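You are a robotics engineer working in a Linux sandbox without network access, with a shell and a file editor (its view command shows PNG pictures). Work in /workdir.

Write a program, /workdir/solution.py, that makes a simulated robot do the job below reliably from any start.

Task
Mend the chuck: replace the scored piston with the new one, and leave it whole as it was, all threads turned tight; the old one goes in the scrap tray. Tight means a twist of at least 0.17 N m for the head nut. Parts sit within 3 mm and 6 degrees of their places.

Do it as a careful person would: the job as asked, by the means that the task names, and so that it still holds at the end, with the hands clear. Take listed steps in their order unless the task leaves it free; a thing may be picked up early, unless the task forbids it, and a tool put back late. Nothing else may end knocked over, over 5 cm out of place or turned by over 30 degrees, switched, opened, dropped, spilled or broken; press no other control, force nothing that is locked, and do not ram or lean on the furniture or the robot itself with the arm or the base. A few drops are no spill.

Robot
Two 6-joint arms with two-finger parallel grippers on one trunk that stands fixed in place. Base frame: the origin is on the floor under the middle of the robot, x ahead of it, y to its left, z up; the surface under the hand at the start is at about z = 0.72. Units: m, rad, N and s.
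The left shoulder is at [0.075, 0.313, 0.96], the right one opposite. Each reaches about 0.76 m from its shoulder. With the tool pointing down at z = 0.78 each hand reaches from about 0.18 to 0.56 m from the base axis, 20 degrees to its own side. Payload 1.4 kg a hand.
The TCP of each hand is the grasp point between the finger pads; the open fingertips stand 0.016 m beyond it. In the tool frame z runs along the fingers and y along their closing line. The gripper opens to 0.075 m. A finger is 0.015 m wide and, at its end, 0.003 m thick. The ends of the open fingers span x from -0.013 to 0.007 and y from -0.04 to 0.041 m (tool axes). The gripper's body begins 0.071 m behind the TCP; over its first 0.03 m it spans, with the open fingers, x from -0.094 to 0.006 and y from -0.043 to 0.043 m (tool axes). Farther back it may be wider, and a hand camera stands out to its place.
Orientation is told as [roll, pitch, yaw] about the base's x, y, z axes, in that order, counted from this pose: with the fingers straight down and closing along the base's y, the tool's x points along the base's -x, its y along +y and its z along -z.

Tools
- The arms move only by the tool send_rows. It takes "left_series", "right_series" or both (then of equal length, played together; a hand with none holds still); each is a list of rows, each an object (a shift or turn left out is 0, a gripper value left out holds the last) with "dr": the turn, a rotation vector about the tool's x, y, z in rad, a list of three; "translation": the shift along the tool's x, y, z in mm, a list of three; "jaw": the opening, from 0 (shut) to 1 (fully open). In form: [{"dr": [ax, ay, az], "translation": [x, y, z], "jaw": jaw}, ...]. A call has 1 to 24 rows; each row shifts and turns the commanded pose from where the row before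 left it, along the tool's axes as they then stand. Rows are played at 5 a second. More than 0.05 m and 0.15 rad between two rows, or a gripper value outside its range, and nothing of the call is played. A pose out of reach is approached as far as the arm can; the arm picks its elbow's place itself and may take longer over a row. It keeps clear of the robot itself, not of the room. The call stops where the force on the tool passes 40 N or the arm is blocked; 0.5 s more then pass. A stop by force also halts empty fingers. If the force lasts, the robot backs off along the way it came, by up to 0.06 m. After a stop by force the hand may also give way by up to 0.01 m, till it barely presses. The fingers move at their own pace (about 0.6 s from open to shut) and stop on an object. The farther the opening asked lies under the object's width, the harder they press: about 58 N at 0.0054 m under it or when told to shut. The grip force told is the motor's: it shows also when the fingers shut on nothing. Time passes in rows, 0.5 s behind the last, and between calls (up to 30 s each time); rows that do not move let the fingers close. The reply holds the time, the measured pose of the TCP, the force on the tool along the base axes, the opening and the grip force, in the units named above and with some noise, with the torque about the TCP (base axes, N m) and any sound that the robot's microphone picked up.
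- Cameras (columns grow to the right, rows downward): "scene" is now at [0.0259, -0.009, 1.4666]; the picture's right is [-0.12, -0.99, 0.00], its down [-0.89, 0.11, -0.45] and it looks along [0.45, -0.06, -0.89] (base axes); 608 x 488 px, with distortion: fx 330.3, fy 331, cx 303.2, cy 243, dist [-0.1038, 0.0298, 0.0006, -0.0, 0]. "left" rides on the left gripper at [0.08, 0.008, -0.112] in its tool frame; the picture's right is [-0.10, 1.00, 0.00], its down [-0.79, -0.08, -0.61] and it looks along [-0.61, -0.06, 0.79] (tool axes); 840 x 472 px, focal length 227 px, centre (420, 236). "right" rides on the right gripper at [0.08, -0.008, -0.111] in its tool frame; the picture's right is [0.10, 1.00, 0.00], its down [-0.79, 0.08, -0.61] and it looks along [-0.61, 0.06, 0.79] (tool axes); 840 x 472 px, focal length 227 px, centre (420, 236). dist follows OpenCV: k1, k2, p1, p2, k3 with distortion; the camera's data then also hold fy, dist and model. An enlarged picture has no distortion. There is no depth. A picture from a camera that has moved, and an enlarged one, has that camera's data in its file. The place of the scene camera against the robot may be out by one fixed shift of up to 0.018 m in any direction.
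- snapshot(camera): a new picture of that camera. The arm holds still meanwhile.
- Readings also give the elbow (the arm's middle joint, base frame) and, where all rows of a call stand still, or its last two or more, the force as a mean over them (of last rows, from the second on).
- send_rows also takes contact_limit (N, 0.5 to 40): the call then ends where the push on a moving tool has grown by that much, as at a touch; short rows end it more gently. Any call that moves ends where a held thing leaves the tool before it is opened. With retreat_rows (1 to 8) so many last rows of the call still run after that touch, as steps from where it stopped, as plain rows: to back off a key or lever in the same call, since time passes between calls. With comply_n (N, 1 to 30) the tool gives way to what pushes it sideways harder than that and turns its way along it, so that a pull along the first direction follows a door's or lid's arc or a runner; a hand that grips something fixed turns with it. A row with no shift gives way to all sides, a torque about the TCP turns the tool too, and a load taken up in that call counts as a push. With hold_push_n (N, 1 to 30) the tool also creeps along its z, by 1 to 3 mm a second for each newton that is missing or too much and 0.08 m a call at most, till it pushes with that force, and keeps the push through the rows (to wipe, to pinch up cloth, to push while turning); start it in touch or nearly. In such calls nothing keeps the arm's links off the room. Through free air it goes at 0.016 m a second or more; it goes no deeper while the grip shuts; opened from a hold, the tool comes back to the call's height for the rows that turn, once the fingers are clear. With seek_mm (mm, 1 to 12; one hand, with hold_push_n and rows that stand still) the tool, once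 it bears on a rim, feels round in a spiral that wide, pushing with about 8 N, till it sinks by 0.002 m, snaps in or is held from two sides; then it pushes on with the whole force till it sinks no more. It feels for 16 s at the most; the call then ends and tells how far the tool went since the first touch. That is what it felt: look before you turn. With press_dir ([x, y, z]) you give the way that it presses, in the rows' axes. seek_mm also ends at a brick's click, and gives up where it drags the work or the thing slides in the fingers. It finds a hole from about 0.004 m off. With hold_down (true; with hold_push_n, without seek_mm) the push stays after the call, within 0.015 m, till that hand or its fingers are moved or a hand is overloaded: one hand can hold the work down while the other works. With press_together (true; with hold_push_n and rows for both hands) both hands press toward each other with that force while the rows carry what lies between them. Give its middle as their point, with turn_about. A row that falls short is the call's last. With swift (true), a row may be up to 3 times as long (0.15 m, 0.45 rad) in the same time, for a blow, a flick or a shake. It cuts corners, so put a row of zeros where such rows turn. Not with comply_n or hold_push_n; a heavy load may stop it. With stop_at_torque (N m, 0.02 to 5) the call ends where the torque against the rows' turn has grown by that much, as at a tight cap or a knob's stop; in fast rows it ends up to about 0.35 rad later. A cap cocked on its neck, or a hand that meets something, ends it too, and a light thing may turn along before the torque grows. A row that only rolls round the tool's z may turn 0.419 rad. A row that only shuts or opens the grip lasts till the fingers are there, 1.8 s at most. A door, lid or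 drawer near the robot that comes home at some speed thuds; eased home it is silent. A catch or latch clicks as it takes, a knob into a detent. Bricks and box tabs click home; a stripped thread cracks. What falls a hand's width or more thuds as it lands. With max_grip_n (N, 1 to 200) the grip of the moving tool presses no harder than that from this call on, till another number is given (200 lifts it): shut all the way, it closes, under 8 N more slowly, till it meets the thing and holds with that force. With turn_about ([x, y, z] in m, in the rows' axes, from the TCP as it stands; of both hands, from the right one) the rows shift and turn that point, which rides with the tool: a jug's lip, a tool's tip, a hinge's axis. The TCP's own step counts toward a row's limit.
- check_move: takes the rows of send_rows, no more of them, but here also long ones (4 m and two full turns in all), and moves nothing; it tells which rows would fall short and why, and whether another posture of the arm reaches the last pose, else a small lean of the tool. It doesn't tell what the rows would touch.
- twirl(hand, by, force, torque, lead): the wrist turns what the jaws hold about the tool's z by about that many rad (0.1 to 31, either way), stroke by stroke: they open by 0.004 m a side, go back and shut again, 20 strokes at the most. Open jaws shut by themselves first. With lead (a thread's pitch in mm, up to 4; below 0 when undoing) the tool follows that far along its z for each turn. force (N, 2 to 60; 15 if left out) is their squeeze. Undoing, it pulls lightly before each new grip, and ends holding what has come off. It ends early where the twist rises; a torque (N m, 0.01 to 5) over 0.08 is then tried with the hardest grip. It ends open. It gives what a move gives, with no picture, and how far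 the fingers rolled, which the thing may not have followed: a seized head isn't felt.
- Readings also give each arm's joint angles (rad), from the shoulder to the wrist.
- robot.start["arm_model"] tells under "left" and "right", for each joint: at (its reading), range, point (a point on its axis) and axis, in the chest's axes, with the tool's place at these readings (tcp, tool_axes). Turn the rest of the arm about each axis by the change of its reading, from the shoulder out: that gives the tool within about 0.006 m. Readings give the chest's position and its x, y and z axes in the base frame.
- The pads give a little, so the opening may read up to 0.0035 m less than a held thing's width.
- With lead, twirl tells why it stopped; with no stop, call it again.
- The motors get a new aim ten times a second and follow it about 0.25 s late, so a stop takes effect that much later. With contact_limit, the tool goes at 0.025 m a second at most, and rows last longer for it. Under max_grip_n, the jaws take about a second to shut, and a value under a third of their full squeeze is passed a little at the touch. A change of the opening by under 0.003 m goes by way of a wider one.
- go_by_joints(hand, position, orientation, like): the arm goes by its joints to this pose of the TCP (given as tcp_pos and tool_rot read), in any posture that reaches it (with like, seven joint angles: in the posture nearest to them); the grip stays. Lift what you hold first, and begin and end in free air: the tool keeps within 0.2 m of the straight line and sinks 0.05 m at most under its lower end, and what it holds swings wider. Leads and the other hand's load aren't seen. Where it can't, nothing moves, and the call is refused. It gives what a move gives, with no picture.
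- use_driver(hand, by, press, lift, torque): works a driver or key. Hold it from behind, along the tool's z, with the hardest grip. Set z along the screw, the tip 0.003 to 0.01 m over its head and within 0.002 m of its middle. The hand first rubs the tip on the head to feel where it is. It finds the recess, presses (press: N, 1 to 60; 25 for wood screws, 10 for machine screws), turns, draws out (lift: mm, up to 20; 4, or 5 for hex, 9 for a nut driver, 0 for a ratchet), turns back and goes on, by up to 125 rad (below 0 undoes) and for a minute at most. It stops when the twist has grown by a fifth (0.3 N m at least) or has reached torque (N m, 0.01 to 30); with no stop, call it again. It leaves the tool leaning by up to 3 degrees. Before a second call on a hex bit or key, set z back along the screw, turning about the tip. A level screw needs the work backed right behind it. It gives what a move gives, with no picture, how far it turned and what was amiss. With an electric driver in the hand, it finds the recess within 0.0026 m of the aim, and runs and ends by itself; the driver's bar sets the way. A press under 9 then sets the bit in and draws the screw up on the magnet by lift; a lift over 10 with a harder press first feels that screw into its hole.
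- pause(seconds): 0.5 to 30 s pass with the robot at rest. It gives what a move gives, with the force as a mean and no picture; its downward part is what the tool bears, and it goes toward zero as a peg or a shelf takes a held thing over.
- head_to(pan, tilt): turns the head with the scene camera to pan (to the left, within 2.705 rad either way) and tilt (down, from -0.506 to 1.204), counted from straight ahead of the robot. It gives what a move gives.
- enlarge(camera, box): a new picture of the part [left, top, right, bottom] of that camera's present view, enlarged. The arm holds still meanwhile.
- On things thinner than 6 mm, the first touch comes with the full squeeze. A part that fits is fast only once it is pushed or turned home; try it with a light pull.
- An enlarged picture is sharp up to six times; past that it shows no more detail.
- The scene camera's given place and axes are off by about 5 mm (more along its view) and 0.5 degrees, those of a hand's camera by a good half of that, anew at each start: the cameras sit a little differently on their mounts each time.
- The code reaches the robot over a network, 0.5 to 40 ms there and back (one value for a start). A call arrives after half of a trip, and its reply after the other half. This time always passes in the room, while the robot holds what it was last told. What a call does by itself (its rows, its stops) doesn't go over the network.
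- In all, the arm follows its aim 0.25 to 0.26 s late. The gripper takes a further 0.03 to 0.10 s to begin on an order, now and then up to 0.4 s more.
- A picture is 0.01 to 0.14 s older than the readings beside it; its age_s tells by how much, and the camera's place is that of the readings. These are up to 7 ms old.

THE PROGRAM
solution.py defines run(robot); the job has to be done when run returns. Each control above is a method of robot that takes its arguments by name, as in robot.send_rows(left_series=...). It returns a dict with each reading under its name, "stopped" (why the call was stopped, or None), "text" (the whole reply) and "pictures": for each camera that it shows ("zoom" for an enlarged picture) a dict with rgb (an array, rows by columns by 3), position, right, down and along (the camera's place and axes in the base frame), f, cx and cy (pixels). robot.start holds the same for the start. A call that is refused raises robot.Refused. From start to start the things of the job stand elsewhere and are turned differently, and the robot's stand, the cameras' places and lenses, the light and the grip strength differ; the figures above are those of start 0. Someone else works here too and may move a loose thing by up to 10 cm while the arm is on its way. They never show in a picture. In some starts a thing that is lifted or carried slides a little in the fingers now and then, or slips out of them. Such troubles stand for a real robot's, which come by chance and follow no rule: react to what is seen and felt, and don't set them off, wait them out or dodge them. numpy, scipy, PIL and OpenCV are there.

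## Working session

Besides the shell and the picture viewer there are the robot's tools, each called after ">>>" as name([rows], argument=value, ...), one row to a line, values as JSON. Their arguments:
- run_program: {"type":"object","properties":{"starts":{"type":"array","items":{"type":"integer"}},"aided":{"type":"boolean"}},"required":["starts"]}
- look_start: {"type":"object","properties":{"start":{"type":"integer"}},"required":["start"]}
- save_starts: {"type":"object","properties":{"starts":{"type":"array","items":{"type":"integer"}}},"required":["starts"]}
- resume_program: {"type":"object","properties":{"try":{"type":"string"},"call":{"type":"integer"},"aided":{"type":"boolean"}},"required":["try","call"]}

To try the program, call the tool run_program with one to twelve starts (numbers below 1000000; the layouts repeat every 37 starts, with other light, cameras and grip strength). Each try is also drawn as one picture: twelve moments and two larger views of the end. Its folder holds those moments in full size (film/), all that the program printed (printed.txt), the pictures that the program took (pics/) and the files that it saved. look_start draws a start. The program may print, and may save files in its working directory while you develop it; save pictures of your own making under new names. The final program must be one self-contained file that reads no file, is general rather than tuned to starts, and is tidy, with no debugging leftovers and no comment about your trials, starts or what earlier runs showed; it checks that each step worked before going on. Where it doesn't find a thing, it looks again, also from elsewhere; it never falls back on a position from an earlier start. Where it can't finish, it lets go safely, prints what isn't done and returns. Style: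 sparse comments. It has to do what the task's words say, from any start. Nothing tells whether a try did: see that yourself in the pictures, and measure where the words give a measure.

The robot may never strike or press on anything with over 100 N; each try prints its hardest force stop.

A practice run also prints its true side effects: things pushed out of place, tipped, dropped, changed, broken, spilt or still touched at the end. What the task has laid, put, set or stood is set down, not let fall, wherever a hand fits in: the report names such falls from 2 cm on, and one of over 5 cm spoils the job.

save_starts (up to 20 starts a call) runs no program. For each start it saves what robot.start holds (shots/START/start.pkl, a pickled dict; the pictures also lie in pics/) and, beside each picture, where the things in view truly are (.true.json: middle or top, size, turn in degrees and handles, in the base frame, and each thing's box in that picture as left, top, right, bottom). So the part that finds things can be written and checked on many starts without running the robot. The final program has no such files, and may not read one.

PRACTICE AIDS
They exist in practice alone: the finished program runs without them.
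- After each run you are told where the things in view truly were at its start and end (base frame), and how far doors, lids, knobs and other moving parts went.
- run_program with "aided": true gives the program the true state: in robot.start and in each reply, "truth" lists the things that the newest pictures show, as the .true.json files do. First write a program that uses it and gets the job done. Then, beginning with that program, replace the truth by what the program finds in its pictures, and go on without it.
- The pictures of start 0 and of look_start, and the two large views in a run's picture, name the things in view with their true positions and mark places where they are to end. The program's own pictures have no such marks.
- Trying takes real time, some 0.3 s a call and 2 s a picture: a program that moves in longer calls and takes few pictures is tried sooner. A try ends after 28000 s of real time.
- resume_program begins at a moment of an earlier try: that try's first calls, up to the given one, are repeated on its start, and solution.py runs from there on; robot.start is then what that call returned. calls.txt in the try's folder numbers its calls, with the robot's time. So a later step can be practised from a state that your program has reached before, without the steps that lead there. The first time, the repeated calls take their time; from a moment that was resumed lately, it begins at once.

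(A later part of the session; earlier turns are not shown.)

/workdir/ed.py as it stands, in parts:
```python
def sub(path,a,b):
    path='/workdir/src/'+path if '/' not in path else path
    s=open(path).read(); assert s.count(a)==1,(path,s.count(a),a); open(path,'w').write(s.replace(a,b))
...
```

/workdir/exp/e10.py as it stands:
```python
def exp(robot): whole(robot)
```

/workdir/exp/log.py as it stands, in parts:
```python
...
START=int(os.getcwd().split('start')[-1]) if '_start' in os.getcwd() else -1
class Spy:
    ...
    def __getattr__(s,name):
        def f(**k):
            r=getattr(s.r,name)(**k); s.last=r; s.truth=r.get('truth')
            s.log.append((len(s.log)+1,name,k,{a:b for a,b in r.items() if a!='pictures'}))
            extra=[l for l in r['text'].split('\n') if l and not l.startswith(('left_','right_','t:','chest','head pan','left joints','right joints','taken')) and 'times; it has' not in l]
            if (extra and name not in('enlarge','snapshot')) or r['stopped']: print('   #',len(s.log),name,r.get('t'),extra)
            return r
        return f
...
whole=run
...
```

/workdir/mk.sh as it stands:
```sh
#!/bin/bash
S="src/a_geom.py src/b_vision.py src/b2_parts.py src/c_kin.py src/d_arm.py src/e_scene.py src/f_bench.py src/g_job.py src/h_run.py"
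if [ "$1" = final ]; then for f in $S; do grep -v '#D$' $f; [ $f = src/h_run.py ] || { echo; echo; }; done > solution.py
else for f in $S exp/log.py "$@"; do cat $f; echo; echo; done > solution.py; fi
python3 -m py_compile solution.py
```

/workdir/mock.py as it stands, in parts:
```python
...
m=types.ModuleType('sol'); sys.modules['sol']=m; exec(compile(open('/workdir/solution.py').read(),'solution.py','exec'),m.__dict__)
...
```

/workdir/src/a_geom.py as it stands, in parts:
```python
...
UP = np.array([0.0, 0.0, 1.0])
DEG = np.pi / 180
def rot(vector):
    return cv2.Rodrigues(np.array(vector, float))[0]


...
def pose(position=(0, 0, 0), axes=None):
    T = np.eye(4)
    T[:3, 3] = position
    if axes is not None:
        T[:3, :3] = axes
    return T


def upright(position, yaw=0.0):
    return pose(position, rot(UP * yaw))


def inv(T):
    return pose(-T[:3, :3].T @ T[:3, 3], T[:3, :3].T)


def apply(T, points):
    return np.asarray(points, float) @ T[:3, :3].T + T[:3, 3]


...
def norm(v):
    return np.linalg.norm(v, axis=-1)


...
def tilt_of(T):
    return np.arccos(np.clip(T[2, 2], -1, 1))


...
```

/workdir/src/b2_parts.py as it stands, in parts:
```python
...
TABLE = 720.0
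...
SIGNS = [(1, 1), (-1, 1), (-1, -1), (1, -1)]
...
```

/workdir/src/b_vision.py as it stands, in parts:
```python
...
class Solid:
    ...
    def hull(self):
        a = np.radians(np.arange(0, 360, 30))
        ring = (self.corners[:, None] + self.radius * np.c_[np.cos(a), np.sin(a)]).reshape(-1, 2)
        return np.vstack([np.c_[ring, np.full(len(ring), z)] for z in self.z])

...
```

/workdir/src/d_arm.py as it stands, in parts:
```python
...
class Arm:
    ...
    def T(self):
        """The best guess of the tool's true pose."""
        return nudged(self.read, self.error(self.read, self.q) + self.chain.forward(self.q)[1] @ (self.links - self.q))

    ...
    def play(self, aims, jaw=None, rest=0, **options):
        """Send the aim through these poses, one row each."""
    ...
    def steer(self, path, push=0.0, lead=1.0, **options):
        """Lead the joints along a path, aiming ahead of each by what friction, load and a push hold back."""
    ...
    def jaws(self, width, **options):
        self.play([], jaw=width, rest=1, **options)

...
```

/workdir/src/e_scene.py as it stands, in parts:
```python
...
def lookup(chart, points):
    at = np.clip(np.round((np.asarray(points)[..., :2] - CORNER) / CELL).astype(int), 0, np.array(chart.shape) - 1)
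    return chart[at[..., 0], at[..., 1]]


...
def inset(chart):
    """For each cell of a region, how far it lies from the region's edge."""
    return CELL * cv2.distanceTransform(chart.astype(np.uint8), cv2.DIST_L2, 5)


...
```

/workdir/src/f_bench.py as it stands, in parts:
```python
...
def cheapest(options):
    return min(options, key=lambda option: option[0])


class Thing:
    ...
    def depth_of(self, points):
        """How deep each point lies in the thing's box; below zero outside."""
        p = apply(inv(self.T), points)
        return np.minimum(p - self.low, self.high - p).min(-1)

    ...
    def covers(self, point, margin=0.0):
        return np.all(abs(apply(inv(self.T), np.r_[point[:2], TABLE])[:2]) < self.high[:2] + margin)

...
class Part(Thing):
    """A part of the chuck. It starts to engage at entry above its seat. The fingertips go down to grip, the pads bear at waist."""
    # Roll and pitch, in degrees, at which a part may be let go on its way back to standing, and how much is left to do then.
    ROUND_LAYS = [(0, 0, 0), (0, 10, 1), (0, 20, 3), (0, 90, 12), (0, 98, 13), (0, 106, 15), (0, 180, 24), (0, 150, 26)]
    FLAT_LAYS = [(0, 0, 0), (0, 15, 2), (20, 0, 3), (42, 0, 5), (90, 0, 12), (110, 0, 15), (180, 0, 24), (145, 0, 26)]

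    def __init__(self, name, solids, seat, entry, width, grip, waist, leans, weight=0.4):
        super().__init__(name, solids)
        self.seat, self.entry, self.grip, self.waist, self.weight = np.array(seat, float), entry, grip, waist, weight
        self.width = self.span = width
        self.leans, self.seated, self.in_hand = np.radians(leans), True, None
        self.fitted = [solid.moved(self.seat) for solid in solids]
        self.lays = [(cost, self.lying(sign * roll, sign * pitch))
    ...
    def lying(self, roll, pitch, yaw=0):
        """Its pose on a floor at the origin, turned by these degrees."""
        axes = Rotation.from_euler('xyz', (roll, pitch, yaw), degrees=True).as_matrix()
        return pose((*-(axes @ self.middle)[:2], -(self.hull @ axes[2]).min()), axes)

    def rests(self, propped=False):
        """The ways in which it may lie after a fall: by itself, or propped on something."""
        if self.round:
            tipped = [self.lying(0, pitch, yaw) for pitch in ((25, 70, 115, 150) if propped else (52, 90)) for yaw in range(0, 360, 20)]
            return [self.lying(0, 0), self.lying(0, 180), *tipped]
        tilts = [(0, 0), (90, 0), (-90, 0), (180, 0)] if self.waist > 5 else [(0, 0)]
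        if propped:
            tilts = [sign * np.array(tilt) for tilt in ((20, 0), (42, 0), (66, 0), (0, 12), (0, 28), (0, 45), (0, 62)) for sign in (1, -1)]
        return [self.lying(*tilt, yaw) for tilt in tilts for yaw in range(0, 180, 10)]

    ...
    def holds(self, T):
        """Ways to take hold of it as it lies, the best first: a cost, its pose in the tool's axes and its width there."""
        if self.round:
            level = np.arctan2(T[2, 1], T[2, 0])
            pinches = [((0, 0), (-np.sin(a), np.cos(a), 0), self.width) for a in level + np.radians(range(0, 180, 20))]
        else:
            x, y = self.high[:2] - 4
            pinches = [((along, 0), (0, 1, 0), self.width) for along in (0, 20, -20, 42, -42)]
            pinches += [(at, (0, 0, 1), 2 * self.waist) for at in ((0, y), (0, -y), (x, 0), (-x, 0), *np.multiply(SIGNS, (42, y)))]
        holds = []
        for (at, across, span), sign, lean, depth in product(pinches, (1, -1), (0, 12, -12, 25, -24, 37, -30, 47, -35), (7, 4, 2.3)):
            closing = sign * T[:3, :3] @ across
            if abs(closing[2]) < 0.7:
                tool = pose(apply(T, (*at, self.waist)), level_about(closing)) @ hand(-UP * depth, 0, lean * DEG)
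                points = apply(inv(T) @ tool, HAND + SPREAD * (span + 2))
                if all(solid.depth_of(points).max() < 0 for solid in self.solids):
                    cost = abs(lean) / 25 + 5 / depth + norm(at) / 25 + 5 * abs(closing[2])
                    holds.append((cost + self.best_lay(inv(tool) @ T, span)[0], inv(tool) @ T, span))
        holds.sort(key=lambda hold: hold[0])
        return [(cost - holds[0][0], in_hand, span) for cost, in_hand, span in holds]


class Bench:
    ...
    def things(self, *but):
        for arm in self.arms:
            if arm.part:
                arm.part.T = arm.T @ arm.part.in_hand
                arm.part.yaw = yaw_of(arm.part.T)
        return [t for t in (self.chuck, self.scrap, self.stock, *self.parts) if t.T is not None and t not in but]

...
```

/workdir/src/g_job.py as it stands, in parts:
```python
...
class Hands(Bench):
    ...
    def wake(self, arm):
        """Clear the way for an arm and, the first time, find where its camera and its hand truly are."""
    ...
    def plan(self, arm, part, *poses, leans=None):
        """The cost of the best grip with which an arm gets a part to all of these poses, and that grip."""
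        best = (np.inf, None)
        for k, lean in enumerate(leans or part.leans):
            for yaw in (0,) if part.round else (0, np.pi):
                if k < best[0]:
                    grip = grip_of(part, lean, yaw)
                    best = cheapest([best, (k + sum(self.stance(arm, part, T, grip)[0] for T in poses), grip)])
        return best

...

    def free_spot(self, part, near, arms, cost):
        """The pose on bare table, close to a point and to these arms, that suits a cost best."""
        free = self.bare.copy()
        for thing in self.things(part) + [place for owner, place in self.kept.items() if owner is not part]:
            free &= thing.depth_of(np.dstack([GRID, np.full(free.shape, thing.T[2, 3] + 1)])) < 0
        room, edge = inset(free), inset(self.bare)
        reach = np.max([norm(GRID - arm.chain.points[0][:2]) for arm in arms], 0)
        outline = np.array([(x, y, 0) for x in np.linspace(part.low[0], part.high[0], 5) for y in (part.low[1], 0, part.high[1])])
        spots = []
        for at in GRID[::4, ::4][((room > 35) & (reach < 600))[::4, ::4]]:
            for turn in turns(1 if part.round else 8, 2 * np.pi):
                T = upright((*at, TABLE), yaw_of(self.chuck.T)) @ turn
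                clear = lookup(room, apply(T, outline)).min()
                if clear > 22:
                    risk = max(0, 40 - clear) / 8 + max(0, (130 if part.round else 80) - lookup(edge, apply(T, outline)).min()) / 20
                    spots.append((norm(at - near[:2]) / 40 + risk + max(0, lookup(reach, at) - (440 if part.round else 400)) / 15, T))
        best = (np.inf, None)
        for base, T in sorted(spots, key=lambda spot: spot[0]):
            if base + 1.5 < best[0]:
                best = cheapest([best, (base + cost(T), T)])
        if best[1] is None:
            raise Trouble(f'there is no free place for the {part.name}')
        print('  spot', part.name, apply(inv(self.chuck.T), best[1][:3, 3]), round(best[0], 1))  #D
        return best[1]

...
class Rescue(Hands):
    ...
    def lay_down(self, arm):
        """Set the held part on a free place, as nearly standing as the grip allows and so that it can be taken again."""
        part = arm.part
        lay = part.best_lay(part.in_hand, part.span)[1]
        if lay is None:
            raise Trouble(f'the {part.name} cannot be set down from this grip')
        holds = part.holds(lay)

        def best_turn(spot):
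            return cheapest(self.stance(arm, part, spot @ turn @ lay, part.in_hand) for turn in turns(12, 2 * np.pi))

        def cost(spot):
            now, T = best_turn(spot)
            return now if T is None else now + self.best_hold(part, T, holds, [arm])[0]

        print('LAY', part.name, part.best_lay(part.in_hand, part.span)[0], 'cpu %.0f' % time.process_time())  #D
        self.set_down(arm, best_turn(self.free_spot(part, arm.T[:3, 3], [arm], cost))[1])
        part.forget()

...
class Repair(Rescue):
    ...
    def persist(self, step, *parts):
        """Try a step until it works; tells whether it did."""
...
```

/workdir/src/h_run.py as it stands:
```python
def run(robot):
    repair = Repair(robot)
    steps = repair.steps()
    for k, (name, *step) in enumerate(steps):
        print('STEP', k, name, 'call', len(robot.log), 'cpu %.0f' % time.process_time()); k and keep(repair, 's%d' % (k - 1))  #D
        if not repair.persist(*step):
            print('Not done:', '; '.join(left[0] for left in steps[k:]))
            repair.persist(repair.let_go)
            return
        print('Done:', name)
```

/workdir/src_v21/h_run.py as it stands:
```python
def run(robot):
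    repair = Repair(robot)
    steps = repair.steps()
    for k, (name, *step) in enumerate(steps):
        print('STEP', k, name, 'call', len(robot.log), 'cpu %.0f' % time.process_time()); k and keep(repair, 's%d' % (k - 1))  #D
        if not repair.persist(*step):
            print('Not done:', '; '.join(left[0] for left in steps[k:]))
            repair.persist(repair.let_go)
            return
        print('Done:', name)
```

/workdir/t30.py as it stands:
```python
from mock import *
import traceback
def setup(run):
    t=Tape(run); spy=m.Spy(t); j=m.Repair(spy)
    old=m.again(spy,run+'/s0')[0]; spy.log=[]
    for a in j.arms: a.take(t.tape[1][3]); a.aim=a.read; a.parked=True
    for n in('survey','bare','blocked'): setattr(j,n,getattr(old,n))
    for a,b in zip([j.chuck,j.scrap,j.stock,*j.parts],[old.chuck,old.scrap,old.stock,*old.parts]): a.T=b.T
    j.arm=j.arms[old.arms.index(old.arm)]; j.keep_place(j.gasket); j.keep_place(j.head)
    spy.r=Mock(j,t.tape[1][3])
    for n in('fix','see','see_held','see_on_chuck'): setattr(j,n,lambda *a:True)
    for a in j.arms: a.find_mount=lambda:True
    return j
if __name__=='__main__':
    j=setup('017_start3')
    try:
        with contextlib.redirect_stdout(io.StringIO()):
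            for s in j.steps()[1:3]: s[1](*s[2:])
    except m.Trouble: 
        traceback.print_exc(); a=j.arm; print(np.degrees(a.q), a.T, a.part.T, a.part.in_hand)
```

```bash
cd /workdir && cat > t32.py <<'E'
from t30 import *
run=sys.argv[1]; rng=np.random.default_rng(int(sys.argv[2]) if len(sys.argv)>2 else 0)
with contextlib.redirect_stdout(io.StringIO()):
    j=setup(run); j.wake(j.arm)
def settle(p,T):
    best=None
    for r in p.rests():
        # nearest rest up to yaw
        u=T[2,:3]; v=r[2,:3]
        d=abs(np.arccos(np.clip(u[2],-1,1))-np.arccos(np.clip(v[2],-1,1))) if p.round else np.arccos(np.clip(u@v,-1,1))
        if p.round and abs(tilt_of(r)/DEG-52)<1: d+=.3
        if best is None or d<best[0]-1e-6: best=d,v
    v=best[1]
    if p.round:
        u=T[2,:3]; h=u[:2]/max(norm(u[:2]),1e-9); v=np.r_[h*np.sqrt(max(0,1-v[2]**2)),v[2]]
    w=T[:3,:3]@v; ax=np.cross(w,UP); R=(rot(ax/norm(ax)*np.arccos(np.clip(w[2],-1,1))) if norm(ax)>1e-6 else np.eye(3))@T[:3,:3]
    mid=apply(T,p.middle); return pose((*(mid-R@p.middle)[:2],TABLE-(p.hull@R[2]).min()),R)
real={}
f0=m.Thing.forget
def forget(s): real[s]=settle(s,s.T); f0(s)
m.Thing.forget=forget
def search(p): p.T=real[p]
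j.search=search; j.check_lying=lambda *a:None
old_sd=j.set_down
for p,lays in ((j.nuts[0],[(0,180),(0,90),(0,52)]),(j.bush,[(0,180),(0,90),(0,52)]),(j.new,[(0,90),(0,100)]),(j.head,[(0,0),(90,0),(-90,0),(180,0)]),(j.gasket,[(0,0),(180,0)])):
  for lay in lays:
    if p is j.head: 
        for n in j.nuts: n.seated=False; n.T=None
    while True:
        at=j.chuck.T[:3,3]+np.r_[rng.uniform(-130,130,2),0]; T=upright(at,rng.uniform(0,6.3))@p.lying(*lay)
        if lookup(inset(j.bare),at)>30 and all(o.depth_of(apply(T,p.hull)).max()<-1 and p.T is not None or False for o in j.things(p)) and not j.chuck.covers(at,15): break
    keepT=p.T; p.seated=False; p.T=T; p.forget(); real[p]=T
    out=io.StringIO(); c=time.process_time(); t=j.robot.r.t
    with contextlib.redirect_stdout(out):
        try: ok=j.persist(j.locate,p)
        except Exception: ok=traceback.format_exc()
    print('==',p.name,lay,apply(inv(j.chuck.T),at),ok,'cpu %.0f t %.0f'%(time.process_time()-c,j.robot.r.t-t))
    print(''.join('     '+l+'\n' for l in out.getvalue().split('\n') if l.startswith(('GRAB','LAY','FOUND','Trouble','MOCK'))),end='')
    for a in j.arms: a.part=None; a.jaws(75)
    p.T=keepT; p.astray=False
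E
(python3 t32.py 017_start5 > /tmp/r5.txt 2>&1 &) ; timeout 560 python3 t32.py 017_start8 1 > /tmp/r8.txt 2>&1; cat /tmp/r5.txt | cut -c1-150 | uniq
```

```text
== head nut (0, 180) [ -81.22 -125.85    0.  ] True cpu 17 t 56
     FOUND 7 head nut [409.31 312.36 728.92] 180.0
     GRAB head nut cost 1.2 left 24.5 z axis [ 0.63 -0.37 -0.68] y axis [ 0.51  0.86 -0.  ] lay 13
     GRAB head nut cost 1.0 left 24.5 z axis [ 0.63 -0.37 -0.68] y axis [ 0.51  0.86 -0.  ] lay 13
     LAY head nut 13 cpu 2
     FOUND 23 head nut [448.29 328.1  732.5 ] 90.00000000000011
     GRAB head nut cost 3.6 left 24.5 z axis [-0.25 -0.43 -0.87] y axis [-0.87  0.5   0.  ] lay 1
     GRAB head nut cost 2.0 left 24.5 z axis [-0.25 -0.43 -0.87] y axis [-0.87  0.5   0.  ] lay 1
     LAY head nut 1 cpu 17
     FOUND 37 head nut [480.52 360.07 728.94] 0.0
== head nut (0, 90) [-82.33 112.97   0.  ] True cpu 65 t 51
     FOUND 39 head nut [648.13 313.03 732.5 ] 89.99999999999999
     GRAB head nut cost 17.0 left 24.5 z axis [ 0.43 -0.3  -0.85] y axis [-0.02  0.94 -0.34] lay 12
     GRAB head nut cost 16.6 left 24.5 z axis [ 0.43 -0.3  -0.85] y axis [-0.02  0.94 -0.34] lay 12
     LAY head nut 12 cpu 24
     FOUND 59 head nut [448.25 328.05 732.5 ] 89.99999999998299
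     GRAB head nut cost 2.5 left 24.5 z axis [-0.25 -0.43 -0.87] y axis [-0.87  0.5   0.  ] lay 1
     GRAB head nut cost 2.0 left 24.5 z axis [-0.25 -0.43 -0.87] y axis [-0.87  0.5   0.  ] lay 1
     LAY head nut 1 cpu 81
     FOUND 72 head nut [480.46 360.07 728.94] 0.0
== head nut (0, 52) [121.1   93.15   0.  ] True cpu 11 t 48
     FOUND 74 head nut [627.94 109.64 730.61] 51.99999999999999
     GRAB head nut cost 20.3 left 24.5 z axis [ 0.28 -0.58 -0.77] y axis [0.96 0.1  0.27] lay 12
     GRAB head nut cost 19.3 left 24.5 z axis [ 0.28 -0.58 -0.77] y axis [0.96 0.1  0.27] lay 12
     LAY head nut 12 cpu 90
     FOUND 91 head nut [496.2  71.9 732.5] 90.0000000000269
     GRAB head nut cost 0.2 left 24.5 z axis [ 0.25  0.43 -0.87] y axis [ 0.87 -0.5   0.  ] lay 1
     GRAB head nut cost 0.0 left 24.5 z axis [ 0.25  0.43 -0.87] y axis [ 0.87 -0.5   0.  ] lay 1
     LAY head nut 1 cpu 93
     FOUND 104 head nut [496.45 103.75 728.94] 0.0
== guide bush (0, 180) [-94.27 -84.5    0.  ] True cpu 15 t 58
     FOUND 106 guide bush [450.68 325.34 727.51] 180.0
     GRAB guide bush cost 1.3 left 26 z axis [ 0.7   0.19 -0.68] y axis [-0.27  0.96  0.  ] lay 13
     GRAB guide bush cost 1.2 left 26 z axis [ 0.7   0.19 -0.68] y axis [-0.27  0.96  0.  ] lay 13
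     LAY guide bush 13 cpu 95
     FOUND 122 guide bush [448.18 328.13 733.  ] 89.99999999999984
     GRAB guide bush cost 3.6 left 26 z axis [-0.25 -0.43 -0.87] y axis [-0.87  0.5   0.  ] lay 1
     GRAB guide bush cost 2.0 left 26 z axis [-0.25 -0.43 -0.87] y axis [-0.87  0.5   0.  ] lay 1
     LAY guide bush 1 cpu 107
     FOUND 137 guide bush [448.45 344.08 727.54] 2.2588727439225506e-06
== guide bush (0, 90) [-44.18 -97.77   0.  ] True cpu 4 t 22
     FOUND 139 guide bush [437.32 275.27 733.  ] 89.99999999999999
     GRAB guide bush cost 1.1 left 26 z axis [ 0.43  0.59 -0.68] y axis [-0.81  0.59  0.  ] lay 1
     GRAB guide bush cost 0.7 left 26 z axis [ 0.43  0.59 -0.68] y axis [-0.81  0.59  0.  ] lay 1
     LAY guide bush 1 cpu 109
     FOUND 152 guide bush [448.19 344.11 727.54] 1.7075472925031877e-06
== guide bush (0, 52) [-48.47 124.93   0.  ] True cpu 41 t 29
     FOUND 154 guide bush [660.03 279.15 732.1 ] 51.99999999999999
     GRAB guide bush cost 3.3 left 26 z axis [ 0.39  0.3  -0.87] y axis [-0.89  0.37 -0.27] lay 0
     GRAB guide bush cost 1.9 left 26 z axis [ 0.39  0.3  -0.87] y axis [-0.89  0.37 -0.27] lay 0
     LAY guide bush 0 cpu 114
     FOUND 170 guide bush [447.83 343.87 727.55] 0.0
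== new piston (0, 90) [-6.7  57.57  0.  ] False cpu 12 t 8
     FOUND 172 new piston [592.6  237.5  732.05] 89.99999999999999
     Trouble: the new piston lies where no hand gets hold of it.
     FOUND 173 new piston [592.6  237.5  732.05] 89.99999999999999
     Trouble: the new piston lies where no hand gets hold of it.
     FOUND 174 new piston [592.6  237.5  732.05] 89.99999999999999
     Trouble: the new piston lies where no hand gets hold of it.
     FOUND 175 new piston [592.6  237.5  732.05] 89.99999999999999
     Trouble: the new piston lies where no hand gets hold of it.
     FOUND 176 new piston [592.6  237.5  732.05] 89.99999999999999
     Trouble: the new piston lies where no hand gets hold of it.
     FOUND 177 new piston [592.6  237.5  732.05] 89.99999999999999
     Trouble: the new piston lies where no hand gets hold of it.
     FOUND 178 new piston [592.6  237.5  732.05] 89.99999999999999
     Trouble: the new piston lies where no hand gets hold of it.
== new piston (0, 100) [-101.26   -3.87    0.  ] True cpu 15 t 49
     FOUND 180 new piston [531.33 332.18 730.73] 100.0
     GRAB new piston cost 13.7 left 10 z axis [ 0.09 -0.38 -0.92] y axis [ 0.31  0.89 -0.34] lay 12
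     GRAB new piston cost 13.0 left 10 z axis [ 0.09 -0.38 -0.92] y axis [ 0.31  0.89 -0.34] lay 12
     LAY new piston 12 cpu 169
     FOUND 196 new piston [480.36 360.09 732.05] 90.00000000000902
     GRAB new piston cost 2.5 left 10 z axis [-0.18 -0.1  -0.98] y axis [-0.5   0.87  0.  ] lay 3
     GRAB new piston cost 2.2 left 10 z axis [-0.18 -0.1  -0.98] y axis [-0.5   0.87  0.  ] lay 3
     LAY new piston 3 cpu 179
     FOUND 214 new piston [496.47 360.07 741.2 ] 8.537736462515939e-07
== jaw head (0, 0) [ 70.75 101.6    0.  ] True cpu 0 t 0
     FOUND 216 jaw head [636.48 159.97 737.  ] 0.0
== jaw head (90, 0) [ -86.29 -108.31    0.  ] True cpu 15 t 48
     FOUND 218 jaw head [426.85 317.4  742.  ] 89.99999999999999
     GRAB jaw head cost 1.2 left 26 z axis [-0.05  0.2  -0.98] y axis [-0.97 -0.24  0.  ] lay 3
     GRAB jaw head cost 0.5 left 26 z axis [-0.05  0.2  -0.98] y axis [-0.97 -0.24  0.  ] lay 3
     LAY jaw head 3 cpu 181
     Trouble: the left hand does not reach its goal.
     GRAB jaw head cost 2.2 left 45 z axis [-0.17 -0.29 -0.94] y axis [ 0.47  0.81 -0.34] lay 0
     GRAB jaw head cost 1.5 left 45 z axis [-0.17 -0.29 -0.94] y axis [ 0.47  0.81 -0.34] lay 0
     LAY jaw head 0 cpu 194
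     FOUND 247 jaw head [400.25  87.7  737.  ] 0.0
== jaw head (-90, 0) [-97.76 -67.94   0.  ] True cpu 20 t 28
     FOUND 249 jaw head [467.25 328.8  742.  ] 89.99999999999999
     GRAB jaw head cost 0.4 left 26 z axis [-0.  0. -1.] y axis [-0.36  0.93  0.  ] lay 3
     GRAB jaw head cost 0.0 left 26 z axis [-0.  0. -1.] y axis [-0.36  0.93  0.  ] lay 3
     LAY jaw head 3 cpu 195
     FOUND 264 jaw head [480.93 360.18 737.  ] 1.2074182697257333e-06
== jaw head (180, 0) [ 91.   -42.44   0.  ] False cpu 44 t 787
     FOUND 266 jaw head [492.4  139.98 737.  ] 179.99999829245272
     GRAB jaw head cost 2.5 left 45 z axis [ 0.7  -0.22 -0.68] y axis [0.3  0.95 0.  ] lay 24
     GRAB jaw head cost 1.9 left 45 z axis [ 0.7  -0.22 -0.68] y axis [0.3  0.95 0.  ] lay 24
     LAY jaw head 24 cpu 216
     FOUND 285 jaw head [433.13  71.02 737.  ] 179.99999852122068
     GRAB jaw head cost 0.4 left 45 z axis [ 0.  0. -1.] y axis [0.5  0.87 0.  ] lay 24
     GRAB jaw head cost 0.0 left 45 z axis [ 0.  0. -1.] y axis [0.5  0.87 0.  ] lay 24
     LAY jaw head 24 cpu 218
     FOUND 303 jaw head [431.97  72.05 737.  ] 179.99999809090409
     GRAB jaw head cost 0.0 left 45 z axis [-0. -0. -1.] y axis [ 0.5   0.87 -0.  ] lay 24
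     LAY jaw head 24 cpu 219
     FOUND 319 jaw head [432.15  71.93 737.  ] 179.99999879258172
     GRAB jaw head cost 0.0 left 45 z axis [-0. -0. -1.] y axis [ 0.5   0.87 -0.  ] lay 24
     LAY jaw head 24 cpu 220
     FOUND 335 jaw head [432.25  71.86 737.  ] 179.99999914622634
     GRAB jaw head cost 0.0 left 45 z axis [ 0.  0. -1.] y axis [0.5  0.87 0.  ] lay 24
     LAY jaw head 24 cpu 221
     FOUND 351 jaw head [432.31  71.81 737.  ] 179.99999879258172
     GRAB jaw head cost 0.0 left 45 z axis [ 0.  0. -1.] y axis [0.5  0.87 0.  ] lay 24
     Trouble: the jaw head does not come to stand.
     LAY jaw head 24 cpu 222
     FOUND 368 jaw head [432.34  71.79 737.  ] 180.0
     GRAB jaw head cost 0.0 left 45 z axis [ 0.  0. -1.] y axis [0.5  0.87 0.  ] lay 24
     LAY jaw head 24 cpu 223
     FOUND 384 jaw head [432.36  71.77 737.  ] 179.99999852122068
     GRAB jaw head cost 0.0 left 45 z axis [ 0.  0. -1.] y axis [0.5  0.87 0.  ] lay 24
     LAY jaw head 24 cpu 224
     FOUND 400 jaw head [432.37  71.77 737.  ] 179.9999979086902
     GRAB jaw head cost 0.0 left 45 z axis [ 0.  0. -1.] y axis [0.5  0.87 0.  ] lay 24
     LAY jaw head 24 cpu 225
     FOUND 416 jaw head [432.38  71.76 737.  ] 179.9999979086902
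     GRAB jaw head cost 0.0 left 45 z axis [ 0.  0. -1.] y axis [0.5  0.87 0.  ] lay 24
     LAY jaw head 24 cpu 226
     FOUND 432 jaw head [432.38  71.76 737.  ] 179.9999979086902
     GRAB jaw head cost 0.0 left 45 z axis [ 0.  0. -1.] y axis [0.5  0.87 0.  ] lay 24
     LAY jaw head 24 cpu 227
     FOUND 448 jaw head [432.39  71.76 737.  ] 179.99999774112726
     GRAB jaw head cost 0.0 left 45 z axis [ 0.  0. -1.] y axis [0.5  0.87 0.  ] lay 24
     Trouble: the jaw head does not come to stand.
     LAY jaw head 24 cpu 228
     FOUND 465 jaw head [432.39  71.75 737.  ] 179.99999758516347
     GRAB jaw head cost 0.0 left 45 z axis [ 0.  0. -1.] y axis [0.5  0.87 0.  ] lay 24
     LAY jaw head 24 cpu 229
     FOUND 481 jaw head [432.39  71.75 737.  ] 179.99999774112726
     GRAB jaw head cost 0.0 left 45 z axis [ 0.  0. -1.] y axis [0.5  0.87 0.  ] lay 24
     LAY jaw head 24 cpu 230
     FOUND 497 jaw head [432.39  71.75 737.  ] 179.99999809090409
     GRAB jaw head cost 0.0 left 45 z axis [ 0.  0. -1.] y axis [0.5  0.87 0.  ] lay 24
     LAY jaw head 24 cpu 231
     FOUND 513 jaw head [432.39  71.75 737.  ] 179.9999979086902
     GRAB jaw head cost 0.0 left 45 z axis [ 0.  0. -1.] y axis [0.5  0.87 0.  ] lay 24
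     LAY jaw head 24 cpu 232
     FOUND 529 jaw head [432.39  71.75 737.  ] 179.99999852122068
     GRAB jaw head cost 0.0 left 45 z axis [ 0.  0. -1.] y axis [0.5  0.87 0.  ] lay 24
     LAY jaw head 24 cpu 233
     FOUND 545 jaw head [432.39  71.75 737.  ] 179.99999879258172
     GRAB jaw head cost 0.0 left 45 z axis [ 0.  0. -1.] y axis [0.5  0.87 0.  ] lay 24
     Trouble: the jaw head does not come to stand.
     LAY jaw head 24 cpu 234
     FOUND 562 jaw head [432.39  71.75 737.  ] 179.99999914622634
     GRAB jaw head cost 0.0 left 45 z axis [ 0.  0. -1.] y axis [0.5  0.87 0.  ] lay 24
     LAY jaw head 24 cpu 235
     FOUND 578 jaw head [432.39  71.75 737.  ] 180.0
     GRAB jaw head cost 0.0 left 45 z axis [-0. -0. -1.] y axis [ 0.5   0.87 -0.  ] lay 24
     LAY jaw head 24 cpu 236
     FOUND 594 jaw head [432.39  71.75 737.  ] 180.0
     GRAB jaw head cost 0.0 left 45 z axis [-0. -0. -1.] y axis [ 0.5   0.87 -0.  ] lay 24
     LAY jaw head 24 cpu 237
     FOUND 610 jaw head [432.39  71.75 737.  ] 179.99999914622634
     GRAB jaw head cost 0.0 left 45 z axis [ 0.  0. -1.] y axis [0.5  0.87 0.  ] lay 24
     LAY jaw head 24 cpu 238
     FOUND 626 jaw head [432.39  71.75 737.  ] 179.9999979086902
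     GRAB jaw head cost 0.0 left 45 z axis [ 0.  0. -1.] y axis [0.5  0.87 0.  ] lay 24
     LAY jaw head 24 cpu 239
     FOUND 642 jaw head [432.39  71.75 737.  ] 179.99999829245272
     GRAB jaw head cost 0.0 left 45 z axis [ 0.  0. -1.] y axis [0.5  0.87 0.  ] lay 24
     Trouble: the jaw head does not come to stand.
     LAY jaw head 24 cpu 241
     FOUND 659 jaw head [432.39  71.75 737.  ] 179.99999809090409
     GRAB jaw head cost 0.0 left 45 z axis [ 0.  0. -1.] y axis [0.5  0.87 0.  ] lay 24
     LAY jaw head 24 cpu 242
     FOUND 675 jaw head [432.39  71.75 737.  ] 179.99999809090409
     GRAB jaw head cost 0.0 left 45 z axis [ 0.  0. -1.] y axis [0.5  0.87 0.  ] lay 24
     LAY jaw head 24 cpu 243
     FOUND 691 jaw head [432.39  71.75 737.  ] 179.99999774112726
     GRAB jaw head cost 0.0 left 45 z axis [ 0.  0. -1.] y axis [0.5  0.87 0.  ] lay 24
     LAY jaw head 24 cpu 244
     FOUND 707 jaw head [432.39  71.75 737.  ] 179.9999979086902
     GRAB jaw head cost 0.0 left 45 z axis [ 0.  0. -1.] y axis [0.5  0.87 0.  ] lay 24
     LAY jaw head 24 cpu 245
     FOUND 723 jaw head [432.39  71.75 737.  ] 179.99999809090409
     GRAB jaw head cost 0.0 left 45 z axis [ 0.  0. -1.] y axis [0.5  0.87 0.  ] lay 24
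     LAY jaw head 24 cpu 246
     FOUND 739 jaw head [432.39  71.75 737.  ] 179.99999730013067
     GRAB jaw head cost 0.0 left 45 z axis [ 0.  0. -1.] y axis [0.5  0.87 0.  ] lay 24
     Trouble: the jaw head does not come to stand.
     LAY jaw head 24 cpu 247
     FOUND 756 jaw head [432.39  71.75 737.  ] 179.99999730013067
     GRAB jaw head cost 0.0 left 45 z axis [ 0.  0. -1.] y axis [0.5  0.87 0.  ] lay 24
     LAY jaw head 24 cpu 248
     FOUND 772 jaw head [432.39  71.75 737.  ] 179.99999758516347
     GRAB jaw head cost 0.0 left 45 z axis [ 0.  0. -1.] y axis [0.5  0.87 0.  ] lay 24
     LAY jaw head 24 cpu 249
     FOUND 788 jaw head [432.39  71.75 737.  ] 179.99999758516347
     GRAB jaw head cost 0.0 left 45 z axis [ 0.  0. -1.] y axis [0.5  0.87 0.  ] lay 24
     LAY jaw head 24 cpu 250
     FOUND 804 jaw head [432.39  71.75 737.  ] 179.99999743867906
     GRAB jaw head cost 0.0 left 45 z axis [ 0.  0. -1.] y axis [0.5  0.87 0.  ] lay 24
     LAY jaw head 24 cpu 251
     FOUND 820 jaw head [432.39  71.75 737.  ] 179.99999809090409
     GRAB jaw head cost 0.0 left 45 z axis [ 0.  0. -1.] y axis [0.5  0.87 0.  ] lay 24
     LAY jaw head 24 cpu 252
     FOUND 836 jaw head [432.39  71.75 737.  ] 179.99999809090409
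     GRAB jaw head cost 0.0 left 45 z axis [ 0.  0. -1.] y axis [0.5  0.87 0.  ] lay 24
     Trouble: the jaw head does not come to stand.
     LAY jaw head 24 cpu 253
     FOUND 853 jaw head [432.39  71.75 737.  ] 179.9999979086902
     GRAB jaw head cost 0.0 left 45 z axis [ 0.  0. -1.] y axis [0.5  0.87 0.  ] lay 24
     LAY jaw head 24 cpu 254
     FOUND 869 jaw head [432.39  71.75 737.  ] 179.99999774112726
     GRAB jaw head cost 0.0 left 45 z axis [ 0.  0. -1.] y axis [0.5  0.87 0.  ] lay 24
     LAY jaw head 24 cpu 255
     FOUND 885 jaw head [432.39  71.75 737.  ] 179.9999979086902
     GRAB jaw head cost 0.0 left 45 z axis [ 0.  0. -1.] y axis [0.5  0.87 0.  ] lay 24
     LAY jaw head 24 cpu 256
     FOUND 901 jaw head [432.39  71.75 737.  ] 179.99999774112726
     GRAB jaw head cost 0.0 left 45 z axis [ 0.  0. -1.] y axis [0.5  0.87 0.  ] lay 24
     LAY jaw head 24 cpu 257
     FOUND 917 jaw head [432.39  71.75 737.  ] 179.99999758516347
     GRAB jaw head cost 0.0 left 45 z axis [ 0.  0. -1.] y axis [0.5  0.87 0.  ] lay 24
     LAY jaw head 24 cpu 258
     FOUND 933 jaw head [432.39  71.75 737.  ] 179.99999809090409
     GRAB jaw head cost 0.0 left 45 z axis [ 0.  0. -1.] y axis [0.5  0.87 0.  ] lay 24
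     Trouble: the jaw head does not come to stand.
== gasket (0, 0) [-114.81  -78.33    0.  ] True cpu 0 t 0
     FOUND 941 gasket [456.88 345.86 722.26] 8.537736462515939e-07
== gasket (180, 0) [ -33.38 -102.63    0.  ] True cpu 3 t 25
     FOUND 943 gasket [432.44 264.48 722.46] 180.0
     GRAB gasket cost 2.3 left 48 z axis [ 0.66 -0.31 -0.68] y axis [ 0.43  0.9  -0.  ] lay 24
     GRAB gasket cost 1.9 left 48 z axis [ 0.66 -0.31 -0.68] y axis [ 0.43  0.9  -0.  ] lay 24
     LAY gasket 24 cpu 260
     FOUND 957 gasket [432.44 264.   722.27] 0.0
```

```bash
cd /workdir && grep "^==" /tmp/r8.txt | cut -c1-150; python3 - <<'E'
exec(open('ed.py').read())
sub('f_bench.py',"(90, 0, 12), (110, 0, 15), (180, 0, 24), (145, 0, 26)]","(90, 0, 12), (110, 0, 15), (0, 90, 16), (0, 98, 18), (180, 0, 30)]")
sub('f_bench.py',"tilts = [(0, 0), (90, 0), (-90, 0), (180, 0)] if","tilts = [(0, 0), (90, 0), (-90, 0), (180, 0), (0, 90), (0, -90)] if")
sub('f_bench.py',"""            pinches = [((0, 0), (-np.sin(a), np.cos(a), 0), self.width) for a in level + np.radians(range(0, 180, 20))]
""","""            pinches = [((0, 0, np.mean(solid.z)), (-np.sin(a), np.cos(a), 0), 2 * solid.radius)
                       for solid in self.solids if np.ptp(solid.z) > 8 for a in level + np.radians(range(0, 180, 20))]
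""")
sub('f_bench.py',"""            pinches = [((along, 0), (0, 1, 0), self.width) for along in (0, 20, -20, 42, -42)]
            pinches += [(at, (0, 0, 1), 2 * self.waist) for at in ((0, y), (0, -y), (x, 0), (-x, 0), *np.multiply(SIGNS, (42, y)))]
""","""            edges = [(0, y), (0, -y), (x, 0), (-x, 0), *np.multiply(SIGNS, (42, y))]
            pinches = [((along, 0, self.waist), (0, 1, 0), self.width) for along in (0, 20, -20, 42, -42)]
            pinches += [((*at, self.waist), (0, 0, 1), 2 * self.waist) for at in edges]
""")
sub('f_bench.py',"tool = pose(apply(T, (*at, self.waist)), level_about","tool = pose(apply(T, at), level_about")
sub('f_bench.py',"cost = abs(lean) / 25 + 5 / depth + norm(at) / 25 + 5 * abs(closing[2])","cost = abs(lean) / 25 + 5 / depth + norm(at - UP * self.waist) / 25 + 5 * abs(closing[2])")
sub('g_job.py',"""        best = (np.inf, None)
        for base, T in sorted(spots, key=lambda spot: spot[0]):
            if base + 1.5 < best[0]:
                best = cheapest([best, (base + cost(T), T)])
""","""        best, tried = (np.inf, None), 0
        for base, T in sorted(spots, key=lambda spot: spot[0]):
            if base + 1.5 < best[0] and tried < patience:
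                best = cheapest([best, (base + cost(T), T)])
                tried += best[1] is not None
""")
sub('g_job.py',"def free_spot(self, part, near, arms, cost):","def free_spot(self, part, near, arms, cost, patience=np.inf):")
sub('g_job.py',"arm.T[:3, 3], [arm], cost))[1])","arm.T[:3, 3], [arm], cost, 15))[1])")
E
./mk.sh exp/e10.py; sed -i 's/try: ok=j.persist(j.locate,p)/try: ok=j.locate(p) is None\n        except m.Trouble as e: ok=e/' t32.py
(python3 t32.py 017_start5 > /tmp/r5.txt 2>&1 &) ; timeout 560 python3 t32.py 017_start8 1 > /tmp/r8.txt 2>&1; sleep 20; for f in /tmp/r5.txt /tmp/r8.txt; do awk '/^==/{printf "\n%s  lays:", $0} /LAY/{printf " %s", $(NF-2)}' $f | cut -c1-150; done
```

```text
== head nut (0, 180) [-117.13    2.85    0.  ] True cpu 41 t 79
== head nut (0, 90) [ 48.7  116.74   0.  ] False cpu 17 t 8
== head nut (0, 52) [23.44 85.25  0.  ] True cpu 7 t 28
== guide bush (0, 180) [ -65.68 -122.96    0.  ] True cpu 8 t 54
== guide bush (0, 90) [ 95.17 -11.91   0.  ] True cpu 2 t 24
== guide bush (0, 52) [ 61.95 -76.98   0.  ] True cpu 1 t 21
== new piston (0, 90) [-58.68 119.92   0.  ] False cpu 12 t 8
== new piston (0, 100) [ 88.34 -57.84   0.  ] True cpu 27 t 48
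== jaw head (0, 0) [  -7.2  -119.72    0.  ] True cpu 0 t 0
== jaw head (90, 0) [ -36.53 -113.86    0.  ] True cpu 105 t 31
== jaw head (-90, 0) [-82.93 -91.7    0.  ] True cpu 130 t 33
== jaw head (180, 0) [108.95 -80.05   0.  ] False cpu 47 t 805
== gasket (0, 0) [-98.08  93.75   0.  ] True cpu 0 t 0
== gasket (180, 0) [-87.36  57.01   0.  ] True cpu 2 t 35

== head nut (0, 180) [-117.13    2.85    0.  ] True cpu 18 t 66  lays: 13 12 1
== head nut (0, 90) [ 48.7  116.74   0.  ] the head nut lies where no hand gets hold of it cpu 2 t 0  lays:
== head nut (0, 52) [23.44 85.25  0.  ] the head nut lies where no hand gets hold of it cpu 2 t 0  lays:
== guide bush (0, 180) [ -65.68 -122.96    0.  ] True cpu 5 t 53  lays: 13 1
== guide bush (0, 90) [ 95.17 -11.91   0.  ] True cpu 2 t 24  lays: 1
== guide bush (0, 52) [ 61.95 -76.98   0.  ] True cpu 1 t 21  lays: 1
== new piston (0, 90) [-58.68 119.92   0.  ] the new piston lies where no hand gets hold of it cpu 5 t 0  lays:
== new piston (0, 100) [ 88.34 -57.84   0.  ] True cpu 17 t 69  lays: 12 3
== jaw head (0, 0) [  -7.2  -119.72    0.  ] True cpu 0 t 0  lays:
== jaw head (90, 0) [ -36.53 -113.86    0.  ] True cpu 3 t 32  lays: 3
== jaw head (-90, 0) [-82.93 -91.7    0.  ] True cpu 3 t 33  lays: 3
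== jaw head (180, 0) [108.95 -80.05   0.  ] True cpu 7 t 60  lays: 16 2
== gasket (0, 0) [-98.08  93.75   0.  ] True cpu 0 t 0  lays:
== gasket (180, 0) [-87.36  57.01   0.  ] True cpu 4 t 38  lays: 16
```

```bash
cd /workdir && cat > exp/e12.py <<'E'
RNG=np.random.default_rng(START+7); SEEN=set(); RATE=0.35
def mishap(j,arm,path):
    p=arm.part
    if not p or p.astray or START in (88,96,101): return
    key=(j.parts.index(p), j.new.seated)
    if key in SEEN: return
    SEEN.add(key)
    if RNG.random()>RATE: return
    k=int(RNG.uniform(.25,.8)*len(path)); side=arm.side+'_series'; spy=j.robot; count=[0]; raw=Spy.__getattr__(spy,'send_rows')
    def send(**kw):
        for r in kw[side]:
            count[0]+=1
            if count[0]==k-2: r['jaw']=(p.span+5)/75
        return raw(**kw)
    spy.send_rows=send; arm.part=None
    try: arm.steer(path[:k+1])
    finally: del spy.send_rows
    print('INJECT',len(spy.log),p.name,arm.T[:3,3],k,len(path)); arm.play([],rest=3); arm.part=p
    arm.jaws(0)
def exp(robot): whole(robot)
E
./mk.sh exp/e12.py; awk '/^==/{printf "\n%s  lays:", $0} /LAY/{printf " %s", $(NF-2)}' /tmp/r5.txt | cut -c1-150
```

```text
(no output)
```

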